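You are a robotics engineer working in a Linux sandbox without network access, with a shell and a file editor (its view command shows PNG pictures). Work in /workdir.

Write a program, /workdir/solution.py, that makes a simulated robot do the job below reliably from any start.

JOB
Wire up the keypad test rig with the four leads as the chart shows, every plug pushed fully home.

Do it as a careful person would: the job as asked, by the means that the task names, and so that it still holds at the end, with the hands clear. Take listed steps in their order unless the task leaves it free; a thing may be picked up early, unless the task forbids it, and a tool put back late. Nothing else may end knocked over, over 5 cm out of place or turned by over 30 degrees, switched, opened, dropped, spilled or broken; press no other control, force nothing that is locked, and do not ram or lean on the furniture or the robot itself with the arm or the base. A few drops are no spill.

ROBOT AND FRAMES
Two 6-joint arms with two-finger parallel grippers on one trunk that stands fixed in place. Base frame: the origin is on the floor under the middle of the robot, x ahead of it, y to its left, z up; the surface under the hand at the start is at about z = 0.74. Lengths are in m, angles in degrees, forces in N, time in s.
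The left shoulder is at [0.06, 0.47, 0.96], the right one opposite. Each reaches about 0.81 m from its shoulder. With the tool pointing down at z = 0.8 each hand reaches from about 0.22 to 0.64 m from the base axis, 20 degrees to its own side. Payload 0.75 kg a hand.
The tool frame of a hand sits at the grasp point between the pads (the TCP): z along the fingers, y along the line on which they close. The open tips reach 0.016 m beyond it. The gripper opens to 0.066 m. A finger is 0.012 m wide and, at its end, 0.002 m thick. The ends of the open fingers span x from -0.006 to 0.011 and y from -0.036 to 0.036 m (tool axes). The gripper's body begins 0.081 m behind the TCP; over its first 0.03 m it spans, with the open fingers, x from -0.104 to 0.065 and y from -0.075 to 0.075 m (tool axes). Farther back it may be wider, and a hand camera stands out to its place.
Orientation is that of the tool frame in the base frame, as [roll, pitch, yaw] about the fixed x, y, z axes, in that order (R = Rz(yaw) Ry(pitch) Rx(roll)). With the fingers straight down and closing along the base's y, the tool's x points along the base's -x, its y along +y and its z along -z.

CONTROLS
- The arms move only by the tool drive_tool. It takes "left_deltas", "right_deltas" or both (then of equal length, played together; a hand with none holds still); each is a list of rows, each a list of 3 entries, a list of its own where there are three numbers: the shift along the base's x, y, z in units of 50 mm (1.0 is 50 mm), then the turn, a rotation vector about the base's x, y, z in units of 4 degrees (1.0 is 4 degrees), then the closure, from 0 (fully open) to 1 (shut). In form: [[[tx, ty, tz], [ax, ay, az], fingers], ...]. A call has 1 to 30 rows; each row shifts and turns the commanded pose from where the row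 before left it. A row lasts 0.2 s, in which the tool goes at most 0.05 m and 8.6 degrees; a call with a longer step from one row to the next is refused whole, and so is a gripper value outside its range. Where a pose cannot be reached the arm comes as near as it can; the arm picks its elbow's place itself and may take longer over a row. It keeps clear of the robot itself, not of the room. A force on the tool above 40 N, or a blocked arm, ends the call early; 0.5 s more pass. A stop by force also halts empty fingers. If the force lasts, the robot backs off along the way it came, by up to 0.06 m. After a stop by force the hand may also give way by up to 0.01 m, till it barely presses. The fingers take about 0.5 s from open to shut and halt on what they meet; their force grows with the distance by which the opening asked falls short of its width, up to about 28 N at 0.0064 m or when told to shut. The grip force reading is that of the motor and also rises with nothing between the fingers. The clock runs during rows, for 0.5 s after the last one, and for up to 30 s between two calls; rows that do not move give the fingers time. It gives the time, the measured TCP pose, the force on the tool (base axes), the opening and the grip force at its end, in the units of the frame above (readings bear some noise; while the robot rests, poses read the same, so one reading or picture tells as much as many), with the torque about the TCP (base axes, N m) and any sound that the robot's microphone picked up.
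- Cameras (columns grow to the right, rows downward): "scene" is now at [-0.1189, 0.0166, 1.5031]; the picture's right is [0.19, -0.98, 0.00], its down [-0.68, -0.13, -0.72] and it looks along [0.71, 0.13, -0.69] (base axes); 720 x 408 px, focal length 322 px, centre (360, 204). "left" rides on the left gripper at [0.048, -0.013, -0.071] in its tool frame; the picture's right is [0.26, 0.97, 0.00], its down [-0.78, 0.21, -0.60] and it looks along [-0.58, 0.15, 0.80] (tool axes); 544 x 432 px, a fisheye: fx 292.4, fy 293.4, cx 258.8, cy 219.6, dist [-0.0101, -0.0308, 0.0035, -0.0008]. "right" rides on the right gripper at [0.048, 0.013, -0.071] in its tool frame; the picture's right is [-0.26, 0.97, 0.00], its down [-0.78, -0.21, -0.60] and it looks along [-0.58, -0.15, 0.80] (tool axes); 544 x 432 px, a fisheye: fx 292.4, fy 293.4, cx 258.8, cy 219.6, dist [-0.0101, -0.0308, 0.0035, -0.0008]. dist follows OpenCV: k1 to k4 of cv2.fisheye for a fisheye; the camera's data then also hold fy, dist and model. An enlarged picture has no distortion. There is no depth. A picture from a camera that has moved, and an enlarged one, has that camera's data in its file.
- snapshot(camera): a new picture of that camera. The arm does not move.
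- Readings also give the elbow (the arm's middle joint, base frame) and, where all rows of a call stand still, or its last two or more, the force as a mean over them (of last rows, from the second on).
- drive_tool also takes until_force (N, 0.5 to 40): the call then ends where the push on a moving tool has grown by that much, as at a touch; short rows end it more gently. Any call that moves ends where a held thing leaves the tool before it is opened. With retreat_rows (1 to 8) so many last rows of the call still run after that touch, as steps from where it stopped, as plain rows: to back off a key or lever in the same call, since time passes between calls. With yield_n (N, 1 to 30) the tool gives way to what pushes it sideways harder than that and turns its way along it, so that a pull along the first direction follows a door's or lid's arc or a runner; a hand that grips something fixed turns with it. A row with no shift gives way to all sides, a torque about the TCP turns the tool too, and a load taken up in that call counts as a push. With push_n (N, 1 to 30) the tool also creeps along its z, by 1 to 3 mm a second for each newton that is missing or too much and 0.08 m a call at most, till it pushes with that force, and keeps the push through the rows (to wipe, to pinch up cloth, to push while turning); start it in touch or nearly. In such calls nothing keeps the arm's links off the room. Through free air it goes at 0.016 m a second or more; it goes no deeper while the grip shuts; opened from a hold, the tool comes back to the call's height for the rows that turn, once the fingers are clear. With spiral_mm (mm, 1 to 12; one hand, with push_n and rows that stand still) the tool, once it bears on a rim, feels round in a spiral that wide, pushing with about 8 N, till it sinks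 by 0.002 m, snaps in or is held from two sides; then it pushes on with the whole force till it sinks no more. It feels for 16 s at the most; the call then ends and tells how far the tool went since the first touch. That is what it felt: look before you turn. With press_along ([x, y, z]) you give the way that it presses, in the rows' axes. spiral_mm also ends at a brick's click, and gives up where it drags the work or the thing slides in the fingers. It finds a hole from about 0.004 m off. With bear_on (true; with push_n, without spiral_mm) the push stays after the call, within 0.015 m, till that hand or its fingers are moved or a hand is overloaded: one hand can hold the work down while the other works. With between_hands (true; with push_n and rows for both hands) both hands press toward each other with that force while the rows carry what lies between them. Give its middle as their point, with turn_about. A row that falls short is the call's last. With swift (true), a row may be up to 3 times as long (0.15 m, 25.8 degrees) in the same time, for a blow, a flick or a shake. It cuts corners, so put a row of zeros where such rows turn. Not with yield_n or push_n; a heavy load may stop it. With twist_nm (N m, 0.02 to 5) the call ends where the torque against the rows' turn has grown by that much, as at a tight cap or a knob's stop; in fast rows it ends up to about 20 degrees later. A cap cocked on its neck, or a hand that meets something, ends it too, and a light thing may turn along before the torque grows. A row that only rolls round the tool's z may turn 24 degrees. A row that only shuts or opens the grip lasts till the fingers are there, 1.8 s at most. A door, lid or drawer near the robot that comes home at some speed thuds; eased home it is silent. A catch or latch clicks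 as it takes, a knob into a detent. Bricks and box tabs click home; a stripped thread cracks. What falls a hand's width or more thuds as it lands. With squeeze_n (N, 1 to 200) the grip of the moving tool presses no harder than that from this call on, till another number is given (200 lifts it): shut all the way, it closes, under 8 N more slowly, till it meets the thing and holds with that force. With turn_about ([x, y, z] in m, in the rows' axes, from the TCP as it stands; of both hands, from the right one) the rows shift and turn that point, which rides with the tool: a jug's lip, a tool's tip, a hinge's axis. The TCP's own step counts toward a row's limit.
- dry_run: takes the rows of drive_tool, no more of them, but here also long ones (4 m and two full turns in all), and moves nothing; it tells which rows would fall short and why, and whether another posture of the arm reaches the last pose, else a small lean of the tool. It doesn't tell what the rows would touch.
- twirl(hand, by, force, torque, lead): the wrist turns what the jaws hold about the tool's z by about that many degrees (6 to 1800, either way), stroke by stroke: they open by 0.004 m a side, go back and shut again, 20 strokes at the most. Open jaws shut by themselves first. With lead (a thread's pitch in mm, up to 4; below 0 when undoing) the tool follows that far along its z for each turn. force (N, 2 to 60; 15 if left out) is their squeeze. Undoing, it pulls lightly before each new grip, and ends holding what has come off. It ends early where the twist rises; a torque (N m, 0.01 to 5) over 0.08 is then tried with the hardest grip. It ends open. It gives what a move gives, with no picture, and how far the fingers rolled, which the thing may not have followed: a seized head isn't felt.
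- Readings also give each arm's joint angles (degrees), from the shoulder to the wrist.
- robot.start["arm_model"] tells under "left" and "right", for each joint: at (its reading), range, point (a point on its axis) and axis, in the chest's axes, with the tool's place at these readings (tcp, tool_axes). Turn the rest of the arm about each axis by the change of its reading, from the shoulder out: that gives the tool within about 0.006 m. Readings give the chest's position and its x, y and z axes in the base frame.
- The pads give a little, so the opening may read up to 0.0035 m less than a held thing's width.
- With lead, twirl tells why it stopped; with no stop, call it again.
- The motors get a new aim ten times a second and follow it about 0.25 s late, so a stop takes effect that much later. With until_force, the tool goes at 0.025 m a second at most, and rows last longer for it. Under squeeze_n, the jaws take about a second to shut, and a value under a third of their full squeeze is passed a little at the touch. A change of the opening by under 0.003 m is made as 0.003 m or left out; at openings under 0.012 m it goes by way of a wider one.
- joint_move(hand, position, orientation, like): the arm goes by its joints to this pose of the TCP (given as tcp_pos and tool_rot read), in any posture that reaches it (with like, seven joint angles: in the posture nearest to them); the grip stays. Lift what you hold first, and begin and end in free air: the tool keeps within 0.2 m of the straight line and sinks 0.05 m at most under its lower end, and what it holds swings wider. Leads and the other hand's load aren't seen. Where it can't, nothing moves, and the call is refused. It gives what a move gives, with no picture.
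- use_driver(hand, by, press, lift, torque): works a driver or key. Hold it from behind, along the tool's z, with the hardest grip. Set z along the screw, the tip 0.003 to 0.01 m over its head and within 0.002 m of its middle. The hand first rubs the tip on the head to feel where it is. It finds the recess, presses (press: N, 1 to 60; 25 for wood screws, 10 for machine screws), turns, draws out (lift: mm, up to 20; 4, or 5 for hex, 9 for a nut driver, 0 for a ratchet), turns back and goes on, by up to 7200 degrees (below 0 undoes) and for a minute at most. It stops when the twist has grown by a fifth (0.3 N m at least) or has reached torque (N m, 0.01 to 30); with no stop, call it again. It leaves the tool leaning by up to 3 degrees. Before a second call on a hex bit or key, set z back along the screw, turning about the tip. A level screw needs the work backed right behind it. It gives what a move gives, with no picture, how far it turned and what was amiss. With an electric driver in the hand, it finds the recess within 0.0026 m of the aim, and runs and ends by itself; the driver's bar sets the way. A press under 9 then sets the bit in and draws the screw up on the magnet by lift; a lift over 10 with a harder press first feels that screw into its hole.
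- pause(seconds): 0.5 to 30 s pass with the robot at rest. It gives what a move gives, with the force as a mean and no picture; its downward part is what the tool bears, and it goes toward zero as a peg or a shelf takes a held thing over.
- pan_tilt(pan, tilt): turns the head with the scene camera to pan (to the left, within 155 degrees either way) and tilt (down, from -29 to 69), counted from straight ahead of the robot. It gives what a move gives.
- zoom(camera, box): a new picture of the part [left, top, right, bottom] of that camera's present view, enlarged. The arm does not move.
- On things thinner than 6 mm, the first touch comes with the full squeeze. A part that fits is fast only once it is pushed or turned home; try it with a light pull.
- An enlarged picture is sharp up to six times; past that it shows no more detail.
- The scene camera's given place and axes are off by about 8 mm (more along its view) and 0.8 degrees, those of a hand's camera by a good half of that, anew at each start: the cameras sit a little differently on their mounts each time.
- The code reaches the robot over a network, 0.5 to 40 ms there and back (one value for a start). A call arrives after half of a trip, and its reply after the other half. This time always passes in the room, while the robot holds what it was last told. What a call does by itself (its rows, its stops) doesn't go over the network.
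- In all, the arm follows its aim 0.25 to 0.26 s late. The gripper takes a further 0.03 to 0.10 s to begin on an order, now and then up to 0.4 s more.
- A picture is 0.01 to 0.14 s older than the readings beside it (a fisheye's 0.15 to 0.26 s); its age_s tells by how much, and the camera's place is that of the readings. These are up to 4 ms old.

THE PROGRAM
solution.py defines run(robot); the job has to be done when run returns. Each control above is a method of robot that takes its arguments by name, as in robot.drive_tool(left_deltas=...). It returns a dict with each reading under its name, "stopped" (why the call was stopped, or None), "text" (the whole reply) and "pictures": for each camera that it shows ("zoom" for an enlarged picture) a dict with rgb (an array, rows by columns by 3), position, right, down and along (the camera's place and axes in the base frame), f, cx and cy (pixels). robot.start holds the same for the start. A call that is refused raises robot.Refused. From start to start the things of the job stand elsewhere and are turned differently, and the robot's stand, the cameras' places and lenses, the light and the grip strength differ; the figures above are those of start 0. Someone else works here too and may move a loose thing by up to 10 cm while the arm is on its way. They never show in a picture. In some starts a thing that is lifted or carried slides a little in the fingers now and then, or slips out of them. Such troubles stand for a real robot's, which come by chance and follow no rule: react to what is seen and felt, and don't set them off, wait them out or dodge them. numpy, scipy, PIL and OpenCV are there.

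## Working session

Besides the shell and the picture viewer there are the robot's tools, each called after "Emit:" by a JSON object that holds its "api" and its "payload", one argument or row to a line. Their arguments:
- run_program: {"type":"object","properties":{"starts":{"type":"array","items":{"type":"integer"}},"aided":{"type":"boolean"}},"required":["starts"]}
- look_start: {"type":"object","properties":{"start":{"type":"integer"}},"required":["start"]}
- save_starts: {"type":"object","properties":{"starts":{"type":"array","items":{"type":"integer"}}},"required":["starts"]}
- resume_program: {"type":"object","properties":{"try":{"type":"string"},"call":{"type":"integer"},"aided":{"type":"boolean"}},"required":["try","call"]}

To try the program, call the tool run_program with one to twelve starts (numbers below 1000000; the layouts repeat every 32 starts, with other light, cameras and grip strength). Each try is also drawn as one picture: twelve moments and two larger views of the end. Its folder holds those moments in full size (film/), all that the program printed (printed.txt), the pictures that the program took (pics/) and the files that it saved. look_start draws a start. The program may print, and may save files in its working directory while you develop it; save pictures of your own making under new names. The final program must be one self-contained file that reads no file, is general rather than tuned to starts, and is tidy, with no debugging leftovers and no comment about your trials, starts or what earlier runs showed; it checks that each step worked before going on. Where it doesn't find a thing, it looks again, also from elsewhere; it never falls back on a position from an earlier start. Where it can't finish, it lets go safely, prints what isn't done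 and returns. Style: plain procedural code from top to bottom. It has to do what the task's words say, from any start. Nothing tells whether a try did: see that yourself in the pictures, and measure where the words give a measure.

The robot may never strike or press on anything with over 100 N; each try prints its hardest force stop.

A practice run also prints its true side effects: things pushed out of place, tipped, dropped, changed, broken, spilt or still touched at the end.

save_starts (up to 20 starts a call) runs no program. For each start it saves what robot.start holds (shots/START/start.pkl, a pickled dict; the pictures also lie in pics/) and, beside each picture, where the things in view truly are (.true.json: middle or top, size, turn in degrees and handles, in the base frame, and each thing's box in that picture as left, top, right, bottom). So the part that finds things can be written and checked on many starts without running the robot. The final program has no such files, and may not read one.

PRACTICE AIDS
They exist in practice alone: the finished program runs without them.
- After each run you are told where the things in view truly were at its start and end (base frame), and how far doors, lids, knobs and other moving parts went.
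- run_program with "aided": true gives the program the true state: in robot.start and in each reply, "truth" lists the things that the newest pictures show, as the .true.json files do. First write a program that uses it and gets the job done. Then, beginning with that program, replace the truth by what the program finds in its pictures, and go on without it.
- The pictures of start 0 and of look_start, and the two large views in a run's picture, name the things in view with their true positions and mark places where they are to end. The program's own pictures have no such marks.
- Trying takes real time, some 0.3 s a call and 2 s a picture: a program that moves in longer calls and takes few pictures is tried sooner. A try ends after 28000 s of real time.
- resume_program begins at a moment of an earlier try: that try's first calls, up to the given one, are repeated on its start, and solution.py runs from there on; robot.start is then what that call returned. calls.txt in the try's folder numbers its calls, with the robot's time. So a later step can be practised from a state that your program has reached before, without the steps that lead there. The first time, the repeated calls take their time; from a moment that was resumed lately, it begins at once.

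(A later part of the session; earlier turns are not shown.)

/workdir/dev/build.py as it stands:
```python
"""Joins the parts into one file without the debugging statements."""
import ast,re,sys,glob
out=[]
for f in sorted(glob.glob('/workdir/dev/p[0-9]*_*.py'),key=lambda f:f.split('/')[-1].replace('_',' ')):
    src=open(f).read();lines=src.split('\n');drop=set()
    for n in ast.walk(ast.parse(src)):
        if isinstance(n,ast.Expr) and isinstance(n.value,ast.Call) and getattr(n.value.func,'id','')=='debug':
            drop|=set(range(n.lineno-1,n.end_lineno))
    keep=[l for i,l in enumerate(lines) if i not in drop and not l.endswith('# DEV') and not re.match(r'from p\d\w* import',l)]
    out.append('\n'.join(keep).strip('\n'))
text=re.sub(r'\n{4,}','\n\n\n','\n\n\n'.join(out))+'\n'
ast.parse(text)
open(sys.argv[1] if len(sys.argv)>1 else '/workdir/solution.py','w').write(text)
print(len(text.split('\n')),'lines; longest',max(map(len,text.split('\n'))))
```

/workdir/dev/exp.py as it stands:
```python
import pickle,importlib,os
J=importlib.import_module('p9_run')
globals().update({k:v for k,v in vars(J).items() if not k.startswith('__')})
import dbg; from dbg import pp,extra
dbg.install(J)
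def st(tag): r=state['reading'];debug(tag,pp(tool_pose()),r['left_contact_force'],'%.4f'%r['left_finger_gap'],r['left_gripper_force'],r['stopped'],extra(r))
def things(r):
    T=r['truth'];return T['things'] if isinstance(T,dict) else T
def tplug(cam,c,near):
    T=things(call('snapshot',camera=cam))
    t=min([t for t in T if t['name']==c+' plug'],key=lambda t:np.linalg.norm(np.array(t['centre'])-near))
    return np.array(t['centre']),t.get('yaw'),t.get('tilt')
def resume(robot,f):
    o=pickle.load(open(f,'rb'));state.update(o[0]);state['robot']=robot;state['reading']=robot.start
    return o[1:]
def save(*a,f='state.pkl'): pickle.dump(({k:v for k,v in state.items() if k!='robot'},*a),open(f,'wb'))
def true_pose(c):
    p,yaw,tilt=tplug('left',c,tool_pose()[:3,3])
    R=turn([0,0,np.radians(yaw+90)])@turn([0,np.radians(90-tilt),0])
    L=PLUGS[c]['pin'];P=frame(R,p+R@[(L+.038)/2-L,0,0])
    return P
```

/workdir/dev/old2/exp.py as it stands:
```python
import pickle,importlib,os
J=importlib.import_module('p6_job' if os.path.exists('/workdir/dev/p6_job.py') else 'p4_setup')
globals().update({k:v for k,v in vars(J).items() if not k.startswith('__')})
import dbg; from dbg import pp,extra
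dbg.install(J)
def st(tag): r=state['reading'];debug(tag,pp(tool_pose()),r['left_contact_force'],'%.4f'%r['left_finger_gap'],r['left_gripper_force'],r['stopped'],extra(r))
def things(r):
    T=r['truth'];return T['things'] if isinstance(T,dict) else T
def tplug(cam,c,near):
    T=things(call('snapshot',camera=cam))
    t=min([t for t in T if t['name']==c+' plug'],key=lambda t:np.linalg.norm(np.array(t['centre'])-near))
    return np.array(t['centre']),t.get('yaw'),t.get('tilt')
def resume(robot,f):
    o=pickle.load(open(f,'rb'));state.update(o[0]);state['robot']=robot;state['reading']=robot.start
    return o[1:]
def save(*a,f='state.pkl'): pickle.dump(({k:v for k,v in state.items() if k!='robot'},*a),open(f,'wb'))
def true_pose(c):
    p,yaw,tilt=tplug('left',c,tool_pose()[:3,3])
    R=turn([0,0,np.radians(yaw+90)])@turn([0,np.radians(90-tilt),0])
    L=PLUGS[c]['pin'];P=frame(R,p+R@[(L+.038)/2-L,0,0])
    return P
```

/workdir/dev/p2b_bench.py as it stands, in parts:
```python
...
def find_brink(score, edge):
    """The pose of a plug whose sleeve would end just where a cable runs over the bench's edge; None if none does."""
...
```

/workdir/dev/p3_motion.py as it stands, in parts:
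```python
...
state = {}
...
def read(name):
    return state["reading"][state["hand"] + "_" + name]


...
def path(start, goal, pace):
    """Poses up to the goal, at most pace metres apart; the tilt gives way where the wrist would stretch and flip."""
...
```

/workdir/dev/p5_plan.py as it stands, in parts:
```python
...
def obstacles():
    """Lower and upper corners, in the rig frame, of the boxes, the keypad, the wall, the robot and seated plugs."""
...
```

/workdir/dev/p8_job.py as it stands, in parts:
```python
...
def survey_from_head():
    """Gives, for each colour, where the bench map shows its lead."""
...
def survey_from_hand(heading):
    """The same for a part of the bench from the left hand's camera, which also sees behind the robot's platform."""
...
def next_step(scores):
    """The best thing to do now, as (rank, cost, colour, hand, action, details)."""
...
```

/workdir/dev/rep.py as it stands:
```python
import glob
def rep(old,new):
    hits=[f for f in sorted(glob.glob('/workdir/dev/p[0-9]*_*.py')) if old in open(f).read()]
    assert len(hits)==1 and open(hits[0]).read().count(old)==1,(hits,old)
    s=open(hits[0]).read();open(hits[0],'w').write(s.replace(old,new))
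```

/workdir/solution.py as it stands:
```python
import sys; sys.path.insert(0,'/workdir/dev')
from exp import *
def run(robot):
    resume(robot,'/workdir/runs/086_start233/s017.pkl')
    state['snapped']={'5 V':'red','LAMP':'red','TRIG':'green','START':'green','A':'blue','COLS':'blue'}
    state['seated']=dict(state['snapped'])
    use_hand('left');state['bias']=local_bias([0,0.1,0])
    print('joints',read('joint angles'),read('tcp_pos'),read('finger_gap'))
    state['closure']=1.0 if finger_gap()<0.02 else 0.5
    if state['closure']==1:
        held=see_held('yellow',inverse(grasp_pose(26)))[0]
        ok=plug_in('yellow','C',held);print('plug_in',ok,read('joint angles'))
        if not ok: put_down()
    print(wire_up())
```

```bash
cd /workdir/dev; sed -n 1,30p p8_job.py; sed -n 165,180p p4_setup.py; python - <<'E'
from rep import rep
rep('''def next_step(scores):
    """The best thing to do now, as (rank, cost, colour, hand, action, details)."""
    blocks, steps, plugs, doubts, brinks = obstacles(), [], {}, {}, {}
''','''def next_step(scores, whole_bench):
    """The best thing to do now, as (rank, cost, colour, hand, action, details)."""
    blocks, steps, plugs, doubts, brinks = obstacles(), [], {}, {}, state["brinks"]
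''')
rep('''        missing = sum(doubt < 5 for doubt, _ in found) < count
        brinks[colour] = find_brink(scores[colour], state["edge"]) if missing else None
''','''        if sum(doubt < 5 for doubt, _ in found) == count:
            brinks[colour] = None
        elif whole_bench:
            brinks[colour] = find_brink(scores[colour], state["edge"])
''')
rep('next_step(survey_from_head())','next_step(survey_from_head(), True)')
rep('next_step(survey_from_hand(heading))','next_step(survey_from_hand(heading), False)')
E
```

```text
from p7_insert import *

MOST_STEPS = 45
POOR = 9  # a step that costs more is done only when a closer look finds no better one


def check_plugs():
    """Parks the hand and sees which of the plugs that snapped in are still there; gives how far each stands out."""
    park()
    if not state["snapped"]:
        return {}
    picture = boxes_picture(state["rig_in_head"])
    outs = {name: stands_out(picture, name, colour) for name, colour in state["snapped"].items()}
    debug("outs", {name: out if out is None else round(out * 1000, 1) for name, out in outs.items()})
    state["seated"] = {name: colour for name, colour in state["snapped"].items() if outs[name] is not None}
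    return {name: outs[name] for name in state["seated"]}


def survey_from_head():
    """Gives, for each colour, where the bench map shows its lead."""
    rig = state["rig_in_head"]
    view = bench_map([close_up("scene", apply(rig, [-0.165, y, -0.04]), 0.175) for y in (-0.18, 0.29)], rig)
    scores = lead_scores(view, state["bench"]["scene"])
    state["room"] = clearance(np.max(list(scores.values()), axis=0) > 0.3)
    state["edge"] = near_edge(view, state["bench"]["scene"])
    debug("survey", map=view)
    return scores


def survey_from_hand(heading):
    park()


def begin(robot):
    """Parks both hands, makes out the rig and shares its sockets out to the hands; tells whether that worked."""
    state.clear()
    state.update(robot=robot, reading=robot.start, lens=dict(robot.start["pictures"]), bench={}, hands={}, hand_for={},
                 snapped={}, seated={}, tried=[])
    for hand in SHOULDERS:
        state.update(hand=hand, closure=0.0, bias=np.eye(4), local={})
        state["mount"] = inverse(camera_pose(state["lens"][hand])) @ read_pose()
        state["hands"][hand] = {key: state[key] for key in OWN}
    for hand in ("right", "left"):
        use_hand(hand)
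        park()
    if not survey_rig():
```

```bash
cd /workdir/dev; python - <<'E'
from rep import rep
rep('snapped={}, seated={}, tried=[])','snapped={}, seated={}, brinks={}, tried=[])')
E
python build.py; cp /workdir/solution.py built_089.txt; mkdir -p old14; cp p*.py old14/; python -c "
import sys; sys.path.insert(0,'/workdir'); import ast; ast.parse(open('/workdir/solution.py').read())"; python -m pyflakes /workdir/solution.py 2>&1 | head; grep -n "debug\|import " /workdir/solution.py
```

```text
1719 lines; longest 120
python3.13: No module named pyflakes
7:import contextlib
8:import functools
9:import itertools
11:import cv2
12:import numpy as np
13:from scipy.optimize import least_squares
14:from scipy.spatial.transform import Rotation
15:from scipy.stats import theilslopes
```

Emit:
{"api": "run_program", "payload": {
  "starts": [241,242,244,246,247,248,250,251,252,260,275,329]
}}

```text
start 241: the program ran to its end; ended at 802 s after 573 calls; force stops 0; side effects: none; picture: runs/089_start241/film.png
truly, at the start (base frame, m): red lead middle [0.42, 0.136, 0.743]; red plug middle [0.433, 0.317, 0.746], turned -4.0 degrees; red plug middle [0.408, -0.045, 0.746], turned 176.0 degrees; yellow lead middle [0.346, 0.096, 0.743]; yellow plug middle [0.359, 0.332, 0.746], turned 3.0 degrees; yellow plug middle [0.299, -0.134, 0.746], turned 175.0 degrees; green lead middle [0.382, 0.169, 0.743]; green plug middle [0.408, 0.406, 0.746], turned -8.0 degrees; green plug middle [0.384, -0.07, 0.746], turned -175.0 degrees; blue lead middle [0.301, 0.094, 0.742]; blue plug middle [0.251, 0.363, 0.746], turned 12.0 degrees; blue plug middle [0.361, -0.173, 0.746], turned -168.0 degrees; top frame middle [0.41, -0.342, 0.761], turned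 -90.0 degrees
truly, at the end (base frame, m): red lead middle [0.365, 0.05, 0.766]; red plug middle [0.461, 0.087, 0.785], turned -90.0 degrees; red plug middle [0.461, -0.004, 0.785], turned -87.0 degrees; yellow lead middle [0.344, 0.328, 0.76]; yellow plug middle [0.462, 0.389, 0.785], turned -91.0 degrees; yellow plug middle [0.462, 0.243, 0.785], turned -90.0 degrees; green lead middle [0.415, 0.31, 0.781]; green plug middle [0.463, 0.337, 0.785], turned -90.0 degrees; green plug middle [0.462, 0.139, 0.785], turned -90.0 degrees; blue lead middle [0.338, 0.348, 0.758]; blue plug middle [0.462, 0.493, 0.785], turned -90.0 degrees; blue plug middle [0.462, 0.191, 0.785], turned -90.0 degrees; top frame middle [0.41, -0.342, 0.761], turned -90.0 degrees; green membrane middle [0.41, -0.43, 0.757], turned -90.0 degrees; parts rest middle [0.41, -0.43, 0.748], turned -90.0 degrees; blue dome sheet middle [0.41, -0.518, 0.759], turned -90.0 degrees

start 242: the program ran to its end; ended at 950 s after 694 calls; force stops 0; side effects: none; picture: runs/089_start242/film.png
truly, at the start (base frame, m): red lead middle [0.448, 0.126, 0.743]; red plug middle [0.428, 0.307, 0.746], turned 6.0 degrees; red plug middle [0.467, -0.054, 0.746], turned -174.0 degrees; yellow lead middle [0.377, -0.014, 0.743]; yellow plug middle [0.399, 0.223, 0.746], turned -4.0 degrees; yellow plug middle [0.359, -0.251, 0.746], turned 176.0 degrees; green lead middle [0.373, 0.171, 0.744]; green plug middle [0.309, 0.4, 0.746], turned 15.0 degrees; green plug middle [0.424, -0.061, 0.746], turned -169.0 degrees; blue lead middle [0.361, 0.232, 0.742]; blue plug middle [0.39, 0.504, 0.746], turned -6.0 degrees; blue plug middle [0.333, -0.04, 0.746], turned 174.0 degrees
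truly, at the end (base frame, m): red lead middle [0.416, -0.052, 0.765]; red plug middle [0.51, -0.012, 0.784], turned -93.0 degrees; red plug middle [0.511, -0.104, 0.785], turned -90.0 degrees; yellow lead middle [0.394, 0.21, 0.76]; yellow plug middle [0.512, 0.289, 0.785], turned -90.0 degrees; yellow plug middle [0.512, 0.143, 0.785], turned -90.0 degrees; green lead middle [0.415, 0.167, 0.764]; green plug middle [0.513, 0.237, 0.785], turned -90.0 degrees; green plug middle [0.513, 0.039, 0.785], turned 89.0 degrees; blue lead middle [0.388, 0.231, 0.758]; blue plug middle [0.512, 0.393, 0.785], turned -90.0 degrees; blue plug middle [0.512, 0.091, 0.784], turned -90.0 degrees; top frame middle [0.46, -0.442, 0.761], turned -90.0 degrees; green membrane middle [0.46, -0.53, 0.757], turned -90.0 degrees; parts rest middle [0.46, -0.53, 0.748], turned -90.0 degrees; blue dome sheet middle [0.46, -0.618, 0.759], turned -90.0 degrees

start 244: the program ran to its end; ended at 747 s after 532 calls; force stops 0; side effects: none; picture: runs/089_start244/film.png
truly, at the start (base frame, m): red lead middle [0.469, 0.117, 0.743]; red plug middle [0.458, 0.299, 0.746], turned 3.0 degrees; red plug middle [0.479, -0.064, 0.746], turned -177.0 degrees; yellow lead middle [0.413, 0.169, 0.743]; yellow plug middle [0.442, 0.406, 0.746], turned -7.0 degrees; yellow plug middle [0.384, -0.067, 0.746], turned 173.0 degrees; green lead middle [0.325, 0.021, 0.743]; green plug middle [0.326, 0.259, 0.746], turned 11.0 degrees; green plug middle [0.324, -0.217, 0.746], turned 180.0 degrees; blue lead middle [0.336, 0.031, 0.743]; blue plug middle [0.282, 0.298, 0.746], turned 12.0 degrees; blue plug middle [0.395, -0.235, 0.746], turned -168.0 degrees
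truly, at the end (base frame, m): red lead middle [0.417, -0.045, 0.765]; red plug middle [0.51, -0.012, 0.785], turned -94.0 degrees; red plug middle [0.511, -0.104, 0.785], turned -89.0 degrees; yellow lead middle [0.395, 0.227, 0.762]; yellow plug middle [0.512, 0.289, 0.785], turned -90.0 degrees; yellow plug middle [0.512, 0.143, 0.785], turned -90.0 degrees; green lead middle [0.396, 0.142, 0.761]; green plug middle [0.513, 0.237, 0.785], turned -90.0 degrees; green plug middle [0.513, 0.039, 0.785], turned -89.0 degrees; blue lead middle [0.389, 0.246, 0.758]; blue plug middle [0.512, 0.393, 0.785], turned -90.0 degrees; blue plug middle [0.512, 0.091, 0.785], turned -90.0 degrees; top frame middle [0.46, -0.442, 0.761], turned -90.0 degrees; green membrane middle [0.46, -0.53, 0.757], turned -90.0 degrees; parts rest middle [0.46, -0.53, 0.748], turned -90.0 degrees; blue dome sheet middle [0.46, -0.618, 0.759], turned -90.0 degrees

start 246: the program ran to its end; ended at 824 s after 579 calls; force stops 0; side effects: none; picture: runs/089_start246/film.png
truly, at the start (base frame, m): red lead middle [0.388, 0.12, 0.744]; red plug middle [0.434, 0.294, 0.746], turned -18.0 degrees; red plug middle [0.387, -0.059, 0.746], turned -169.0 degrees; yellow lead middle [0.404, 0.169, 0.743]; yellow plug middle [0.373, 0.406, 0.746], turned 8.0 degrees; yellow plug middle [0.452, -0.062, 0.747], turned -159.0 degrees; green lead middle [0.409, 0.074, 0.744]; green plug middle [0.377, 0.308, 0.746], turned -2.0 degrees; green plug middle [0.457, -0.16, 0.746], turned -169.0 degrees; blue lead middle [0.228, 0.163, 0.742]; blue plug middle [0.228, 0.436, 0.746], turned 0.0 degrees; blue plug middle [0.228, -0.111, 0.746], turned 180.0 degrees
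truly, at the end (base frame, m): red lead middle [0.365, -0.003, 0.765]; red plug middle [0.461, 0.037, 0.785], turned -91.0 degrees; red plug middle [0.46, -0.053, 0.785], turned -92.0 degrees; yellow lead middle [0.344, 0.266, 0.761]; yellow plug middle [0.462, 0.339, 0.785], turned -90.0 degrees; yellow plug middle [0.463, 0.193, 0.785], turned -90.0 degrees; green lead middle [0.349, 0.2, 0.759]; green plug middle [0.463, 0.287, 0.785], turned -90.0 degrees; green plug middle [0.463, 0.089, 0.785], turned -89.0 degrees; blue lead middle [0.338, 0.291, 0.76]; blue plug middle [0.462, 0.443, 0.785], turned -90.0 degrees; blue plug middle [0.462, 0.141, 0.785], turned -90.0 degrees; top frame middle [0.41, -0.392, 0.761], turned -90.0 degrees; green membrane middle [0.41, -0.48, 0.757], turned -90.0 degrees; parts rest middle [0.41, -0.48, 0.748], turned -90.0 degrees; blue dome sheet middle [0.41, -0.568, 0.759], turned -90.0 degrees

start 247: the program ran to its end; ended at 624 s after 467 calls; force stops 0; side effects: none; picture: runs/089_start247/film.png
truly, at the start (base frame, m): red lead middle [0.468, -0.013, 0.743]; red plug middle [0.463, 0.168, 0.746], turned 1.0 degrees; red plug middle [0.472, -0.195, 0.746], turned -179.0 degrees; yellow lead middle [0.419, 0.193, 0.743]; yellow plug middle [0.433, 0.431, 0.746], turned -3.0 degrees; yellow plug middle [0.405, -0.045, 0.746], turned 177.0 degrees; green lead middle [0.33, 0.036, 0.743]; green plug middle [0.362, 0.272, 0.746], turned 0.0 degrees; green plug middle [0.3, -0.201, 0.746], turned 175.0 degrees; blue lead middle [0.339, 0.024, 0.742]; blue plug middle [0.317, 0.289, 0.746], turned -8.0 degrees; blue plug middle [0.359, -0.245, 0.746], turned -175.0 degrees; wiring chart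 middle [0.807, 0.101, 0.99], turned -88.0 degrees
truly, at the end (base frame, m): red lead middle [0.432, -0.042, 0.769]; red plug middle [0.51, -0.012, 0.785], turned -94.0 degrees; red plug middle [0.511, -0.104, 0.785], turned 97.0 degrees; yellow lead middle [0.43, 0.224, 0.779]; yellow plug middle [0.512, 0.289, 0.785], turned -89.0 degrees; yellow plug middle [0.512, 0.143, 0.784], turned -90.0 degrees; green lead middle [0.396, 0.14, 0.761]; green plug middle [0.513, 0.237, 0.785], turned -90.0 degrees; green plug middle [0.513, 0.039, 0.785], turned -91.0 degrees; blue lead middle [0.389, 0.243, 0.758]; blue plug middle [0.512, 0.393, 0.784], turned -90.0 degrees; blue plug middle [0.512, 0.091, 0.784], turned -90.0 degrees; top frame middle [0.46, -0.442, 0.761], turned -90.0 degrees; green membrane middle [0.46, -0.53, 0.757], turned -90.0 degrees; parts rest middle [0.46, -0.53, 0.748], turned -90.0 degrees; blue dome sheet middle [0.46, -0.618, 0.759], turned -90.0 degrees

start 248: the program ran to its end; ended at 888 s after 638 calls; force stops 0; side effects: none; picture: runs/089_start248/film.png
truly, at the start (base frame, m): red lead middle [0.451, 0.021, 0.743]; red plug middle [0.43, 0.202, 0.746], turned 7.0 degrees; red plug middle [0.474, -0.159, 0.746], turned -173.0 degrees; yellow lead middle [0.488, 0.224, 0.743]; yellow plug middle [0.498, 0.462, 0.746], turned -3.0 degrees; yellow plug middle [0.496, -0.014, 0.746], turned -172.0 degrees; green lead middle [0.408, 0.054, 0.743]; green plug middle [0.376, 0.291, 0.746], turned 7.0 degrees; green plug middle [0.438, -0.183, 0.746], turned -173.0 degrees; blue lead middle [0.347, 0.008, 0.742]; blue plug middle [0.303, 0.277, 0.746], turned 9.0 degrees; blue plug middle [0.39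, -0.263, 0.746], turned -171.0 degrees
truly, at the end (base frame, m): red lead middle [0.416, -0.05, 0.765]; red plug middle [0.51, -0.012, 0.785], turned -93.0 degrees; red plug middle [0.511, -0.104, 0.785], turned -90.0 degrees; yellow lead middle [0.397, 0.211, 0.761]; yellow plug middle [0.512, 0.289, 0.785], turned -90.0 degrees; yellow plug middle [0.512, 0.143, 0.785], turned -90.0 degrees; green lead middle [0.402, 0.16, 0.761]; green plug middle [0.513, 0.237, 0.785], turned -90.0 degrees; green plug middle [0.513, 0.039, 0.785], turned -87.0 degrees; blue lead middle [0.389, 0.243, 0.759]; blue plug middle [0.512, 0.393, 0.785], turned -90.0 degrees; blue plug middle [0.512, 0.091, 0.784], turned -90.0 degrees; top frame middle [0.46, -0.442, 0.761], turned -90.0 degrees; green membrane middle [0.46, -0.53, 0.757], turned -90.0 degrees; parts rest middle [0.46, -0.53, 0.748], turned -90.0 degrees; blue dome sheet middle [0.46, -0.618, 0.759], turned -90.0 degrees

start 250: the program ran to its end; ended at 929 s after 628 calls; force stops 0; side effects: none; picture: runs/089_start250/film.png
truly, at the start (base frame, m): red lead middle [0.499, 0.202, 0.743]; red plug middle [0.487, 0.38, 0.746], turned -2.0 degrees; red plug middle [0.465, 0.036, 0.746], turned 145.0 degrees; yellow lead middle [0.477, 0.045, 0.743]; yellow plug middle [0.498, 0.283, 0.749], turned -6.0 degrees; yellow plug middle [0.455, -0.193, 0.746], turned 177.0 degrees; green lead middle [0.348, 0.138, 0.743]; green plug middle [0.355, 0.377, 0.746], turned -2.0 degrees; green plug middle [0.337, -0.1, 0.746], turned 175.0 degrees; blue lead middle [0.328, 0.029, 0.742]; blue plug middle [0.28, 0.299, 0.746], turned 10.0 degrees; blue plug middle [0.377, -0.24, 0.746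], turned -170.0 degrees
truly, at the end (base frame, m): red lead middle [0.417, -0.042, 0.769]; red plug middle [0.51, -0.012, 0.785], turned -82.0 degrees; red plug middle [0.511, -0.104, 0.785], turned -90.0 degrees; yellow lead middle [0.396, 0.219, 0.757]; yellow plug middle [0.512, 0.289, 0.785], turned -90.0 degrees; yellow plug middle [0.512, 0.143, 0.785], turned -90.0 degrees; green lead middle [0.402, 0.162, 0.761]; green plug middle [0.513, 0.237, 0.785], turned -90.0 degrees; green plug middle [0.513, 0.039, 0.785], turned -91.0 degrees; blue lead middle [0.388, 0.245, 0.758]; blue plug middle [0.512, 0.393, 0.785], turned -90.0 degrees; blue plug middle [0.512, 0.091, 0.784], turned -90.0 degrees; top frame middle [0.46, -0.442, 0.761], turned -90.0 degrees; green membrane middle [0.46, -0.53, 0.757], turned -90.0 degrees; parts rest middle [0.46, -0.53, 0.748], turned -90.0 degrees; blue dome sheet middle [0.46, -0.618, 0.759], turned -90.0 degrees

start 251: the program ran to its end; ended at 748 s after 545 calls; force stops 0; side effects: none; picture: runs/089_start251/film.png
truly, at the start (base frame, m): red lead middle [0.459, 0.126, 0.743]; red plug middle [0.488, 0.305, 0.746], turned -9.0 degrees; red plug middle [0.429, -0.053, 0.746], turned 171.0 degrees; yellow lead middle [0.456, -0.026, 0.743]; yellow plug middle [0.495, 0.209, 0.746], turned -9.0 degrees; yellow plug middle [0.416, -0.261, 0.746], turned 171.0 degrees; green lead middle [0.311, 0.064, 0.743]; green plug middle [0.352, 0.298, 0.746], turned -17.0 degrees; green plug middle [0.281, -0.173, 0.746], turned 173.0 degrees; blue lead middle [0.335, 0.181, 0.742]; blue plug middle [0.351, 0.454, 0.746], turned -4.0 degrees; blue plug middle [0.316, -0.092, 0.746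], turned 176.0 degrees
truly, at the end (base frame, m): red lead middle [0.417, -0.046, 0.765]; red plug middle [0.511, -0.012, 0.785], turned -92.0 degrees; red plug middle [0.511, -0.104, 0.785], turned -90.0 degrees; yellow lead middle [0.392, 0.206, 0.761]; yellow plug middle [0.512, 0.289, 0.785], turned -90.0 degrees; yellow plug middle [0.512, 0.143, 0.785], turned -90.0 degrees; green lead middle [0.395, 0.142, 0.762]; green plug middle [0.513, 0.237, 0.785], turned -90.0 degrees; green plug middle [0.513, 0.039, 0.785], turned -89.0 degrees; blue lead middle [0.392, 0.236, 0.757]; blue plug middle [0.512, 0.393, 0.785], turned -90.0 degrees; blue plug middle [0.512, 0.091, 0.785], turned -90.0 degrees; top frame middle [0.46, -0.442, 0.761], turned -90.0 degrees; green membrane middle [0.46, -0.53, 0.757], turned -90.0 degrees; parts rest middle [0.46, -0.53, 0.748], turned -90.0 degrees; blue dome sheet middle [0.46, -0.618, 0.759], turned -90.0 degrees

start 252: the program ran to its end; ended at 720 s after 532 calls; force stops 0; side effects: none; picture: runs/089_start252/film.png
truly, at the start (base frame, m): red lead middle [0.468, 0.019, 0.743]; red plug middle [0.488, 0.2, 0.746], turned -7.0 degrees; red plug middle [0.447, -0.161, 0.746], turned 173.0 degrees; yellow lead middle [0.441, 0.164, 0.743]; yellow plug middle [0.479, 0.399, 0.746], turned -9.0 degrees; yellow plug middle [0.403, -0.072, 0.746], turned 171.0 degrees; green lead middle [0.356, -0.007, 0.743]; green plug middle [0.329, 0.23, 0.746], turned 7.0 degrees; green plug middle [0.384, -0.244, 0.746], turned -173.0 degrees; blue lead middle [0.295, 0.2, 0.742]; blue plug middle [0.309, 0.473, 0.746], turned -3.0 degrees; blue plug middle [0.281, -0.073, 0.746], turned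 177.0 degrees
truly, at the end (base frame, m): red lead middle [0.416, -0.05, 0.765]; red plug middle [0.51, -0.012, 0.785], turned -92.0 degrees; red plug middle [0.511, -0.104, 0.785], turned -90.0 degrees; yellow lead middle [0.393, 0.213, 0.76]; yellow plug middle [0.512, 0.289, 0.785], turned -90.0 degrees; yellow plug middle [0.512, 0.143, 0.785], turned -90.0 degrees; green lead middle [0.396, 0.144, 0.761]; green plug middle [0.513, 0.237, 0.785], turned -90.0 degrees; green plug middle [0.513, 0.039, 0.785], turned -89.0 degrees; blue lead middle [0.389, 0.251, 0.761]; blue plug middle [0.512, 0.393, 0.785], turned -90.0 degrees; blue plug middle [0.512, 0.091, 0.785], turned -90.0 degrees; top frame middle [0.46, -0.442, 0.761], turned -90.0 degrees; green membrane middle [0.46, -0.53, 0.757], turned -90.0 degrees; parts rest middle [0.46, -0.53, 0.748], turned -90.0 degrees; blue dome sheet middle [0.46, -0.618, 0.759], turned -90.0 degrees

start 260: the program ran to its end; ended at 892 s after 644 calls; force stops 0; side effects: none; picture: runs/089_start260/film.png
truly, at the start (base frame, m): red lead middle [0.444, 0.131, 0.744]; red plug middle [0.458, 0.312, 0.746], turned -1.0 degrees; red plug middle [0.419, -0.049, 0.746], turned 171.0 degrees; yellow lead middle [0.388, 0.039, 0.743]; yellow plug middle [0.4, 0.277, 0.746], turned -3.0 degrees; yellow plug middle [0.376, -0.199, 0.746], turned 177.0 degrees; green lead middle [0.351, 0.118, 0.743]; green plug middle [0.363, 0.357, 0.746], turned -3.0 degrees; green plug middle [0.339, -0.12, 0.746], turned 177.0 degrees; blue lead middle [0.423, 0.137, 0.742]; blue plug middle [0.403, 0.409, 0.746], turned 9.0 degrees; blue plug middle [0.477, -0.127, 0.746], turned -166.0 degrees
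truly, at the end (base frame, m): red lead middle [0.417, -0.002, 0.766]; red plug middle [0.511, -0.054, 0.785], turned -91.0 degrees; red plug middle [0.511, 0.037, 0.785], turned -91.0 degrees; yellow lead middle [0.42, 0.265, 0.759]; yellow plug middle [0.512, 0.34, 0.785], turned -92.0 degrees; yellow plug middle [0.513, 0.193, 0.785], turned -90.0 degrees; green lead middle [0.451, 0.25, 0.764]; green plug middle [0.513, 0.287, 0.785], turned -90.0 degrees; green plug middle [0.513, 0.089, 0.785], turned -91.0 degrees; blue lead middle [0.391, 0.303, 0.756]; blue plug middle [0.512, 0.443, 0.785], turned -90.0 degrees; blue plug middle [0.512, 0.141, 0.785], turned -90.0 degrees; top frame middle [0.46, -0.392, 0.761], turned -90.0 degrees; green membrane middle [0.46, -0.48, 0.757], turned -90.0 degrees; parts rest middle [0.46, -0.48, 0.748], turned -90.0 degrees; blue dome sheet middle [0.46, -0.568, 0.759], turned -90.0 degrees

start 275: the program ran to its end; ended at 889 s after 626 calls; force stops 0; side effects: none; picture: runs/089_start275/film.png
truly, at the start (base frame, m): red lead middle [0.462, -0.005, 0.743]; red plug middle [0.458, 0.176, 0.746], turned 1.0 degrees; red plug middle [0.465, -0.187, 0.746], turned -179.0 degrees; yellow lead middle [0.495, 0.187, 0.743]; yellow plug middle [0.484, 0.426, 0.746], turned 0.0 degrees; yellow plug middle [0.51, -0.05, 0.746], turned -176.0 degrees; green lead middle [0.313, 0.022, 0.732]; green plug middle [0.207, 0.108, 0.603], turned 109.0 degrees; green plug middle [0.487, -0.125, 0.746], turned -130.0 degrees; blue lead middle [0.315, 0.202, 0.742]; blue plug middle [0.313, 0.476, 0.746], turned 0.0 degrees; blue plug middle [0.316, -0.071, 0.746], turned -180.0 degrees
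truly, at the end (base frame, m): red lead middle [0.415, -0.055, 0.769]; red plug middle [0.511, -0.012, 0.785], turned -91.0 degrees; red plug middle [0.511, -0.104, 0.785], turned -90.0 degrees; yellow lead middle [0.391, 0.213, 0.762]; yellow plug middle [0.512, 0.289, 0.785], turned -90.0 degrees; yellow plug middle [0.512, 0.143, 0.785], turned -90.0 degrees; green lead middle [0.459, 0.191, 0.774]; green plug middle [0.513, 0.237, 0.785], turned -90.0 degrees; green plug middle [0.513, 0.039, 0.785], turned -90.0 degrees; blue lead middle [0.39, 0.243, 0.758]; blue plug middle [0.512, 0.393, 0.785], turned -90.0 degrees; blue plug middle [0.513, 0.091, 0.785], turned -90.0 degrees; top frame middle [0.46, -0.442, 0.761], turned -90.0 degrees; green membrane middle [0.46, -0.53, 0.757], turned -90.0 degrees; parts rest middle [0.46, -0.53, 0.748], turned -90.0 degrees; blue dome sheet middle [0.46, -0.618, 0.759], turned -90.0 degrees

start 329: the program ran to its end; ended at 644 s after 477 calls; force stops 0; side effects: none; picture: runs/089_start329/film.png
truly, at the start (base frame, m): red lead middle [0.427, 0.087, 0.743]; red plug middle [0.405, 0.268, 0.746], turned 7.0 degrees; red plug middle [0.449, -0.093, 0.746], turned -173.0 degrees; yellow lead middle [0.335, -0.015, 0.743]; yellow plug middle [0.334, 0.223, 0.746], turned 0.0 degrees; yellow plug middle [0.335, -0.254, 0.746], turned -180.0 degrees; green lead middle [0.378, 0.141, 0.743]; green plug middle [0.349, 0.378, 0.746], turned 7.0 degrees; green plug middle [0.408, -0.096, 0.746], turned -173.0 degrees; blue lead middle [0.284, 0.14, 0.742]; blue plug middle [0.311, 0.412, 0.746], turned -6.0 degrees; blue plug middle [0.255, -0.132, 0.746], turned 174.0 degrees; wiring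 chart middle [0.759, 0.1, 0.99], turned -90.0 degrees
truly, at the end (base frame, m): red lead middle [0.368, -0.043, 0.765]; red plug middle [0.46, -0.103, 0.785], turned -92.0 degrees; red plug middle [0.461, -0.013, 0.785], turned -89.0 degrees; yellow lead middle [0.341, 0.204, 0.761]; yellow plug middle [0.462, 0.289, 0.785], turned -90.0 degrees; yellow plug middle [0.462, 0.143, 0.785], turned -90.0 degrees; green lead middle [0.357, 0.172, 0.763]; green plug middle [0.463, 0.237, 0.785], turned -90.0 degrees; green plug middle [0.463, 0.039, 0.785], turned -88.0 degrees; blue lead middle [0.34, 0.245, 0.757]; blue plug middle [0.462, 0.393, 0.785], turned -91.0 degrees; blue plug middle [0.462, 0.091, 0.785], turned -90.0 degrees; top frame middle [0.41, -0.442, 0.761], turned -90.0 degrees; green membrane middle [0.41, -0.53, 0.757], turned -90.0 degrees; parts rest middle [0.41, -0.53, 0.748], turned -90.0 degrees; blue dome sheet middle [0.41, -0.618, 0.759], turned -90.0 degrees
```

```bash
cd /workdir/runs; for d in 089_*; do echo "== $d"; cat $d/printed.txt | tail -5; done
```

```text
== 089_start241
== 089_start242
== 089_start244
== 089_start246
== 089_start247
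== 089_start248
== 089_start250
== 089_start251
== 089_start252
== 089_start260
== 089_start275
== 089_start329
```

View /workdir/runs/089_start275/film.png

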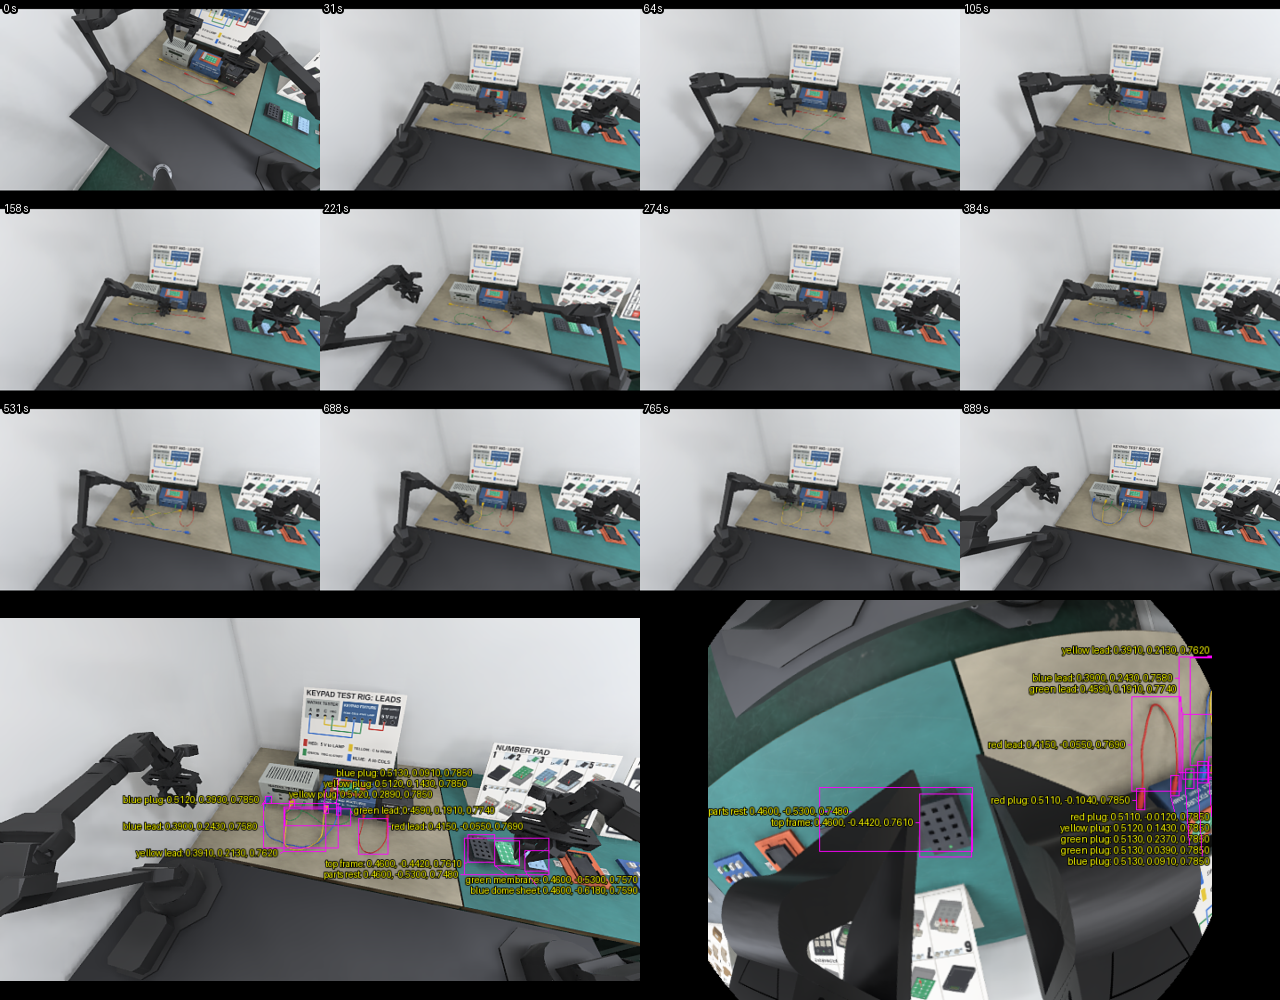

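View /workdir/runs/089_start242/film.png

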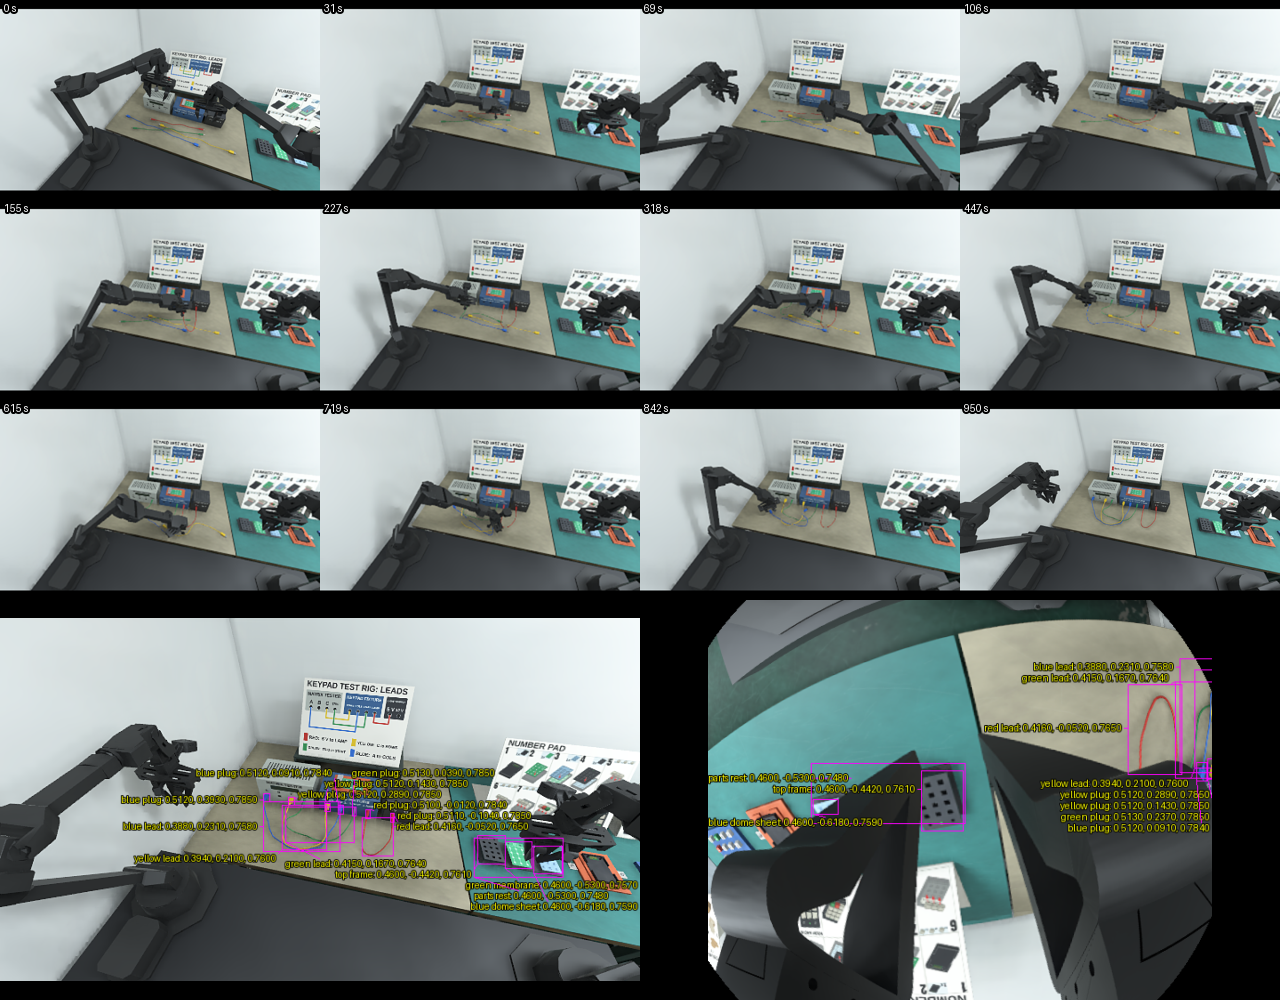

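```bash
cd /workdir/runs; python - <<'E'
from PIL import Image
import glob
ims=[]
for s in (242,247,250):
    f=sorted(glob.glob(f'089_start{s}/pics/*.png'))[-1]; print(f)
    ims.append(Image.open(f).convert('RGB'))
w=max(i.width for i in ims); h=sum(i.height for i in ims)
m=Image.new('RGB',(w,h)); y=0
for i in ims: m.paste(i,(0,y)); y+=i.height
m.save('/tmp/e.png'); print(m.size)
E
grep -n "^PLUGS" -A12 /workdir/solution.py
```

```text
089_start242/pics/749_zoom.png
089_start247/pics/516_zoom.png
089_start250/pics/682_zoom.png
(720, 1224)
22:PLUGS = {
23-    "red": dict(flat=False, half=(0.006, 0.006), pin=0.010, cable=0.32, sway=(0, 0.4), play=0.0007),
24-    "green": dict(flat=False, half=(0.006, 0.006), pin=0.014, cable=0.43, sway=(1, 1), play=0.0004),
25-    "yellow": dict(flat=True, half=(0.008, 0.0065), pin=0.013, cable=0.43, sway=(1, 1), play=0.00085),
26-    "blue": dict(flat=True, half=(0.008, 0.0065), pin=0.013, cable=0.5, sway=(1, 1), play=0.00085),
27-}
28-BODY, SLEEVE = 0.028, 0.010
29-
30-
31-def turn(vector):
32-    return Rotation.from_rotvec(vector).as_matrix()
33-
34-
```

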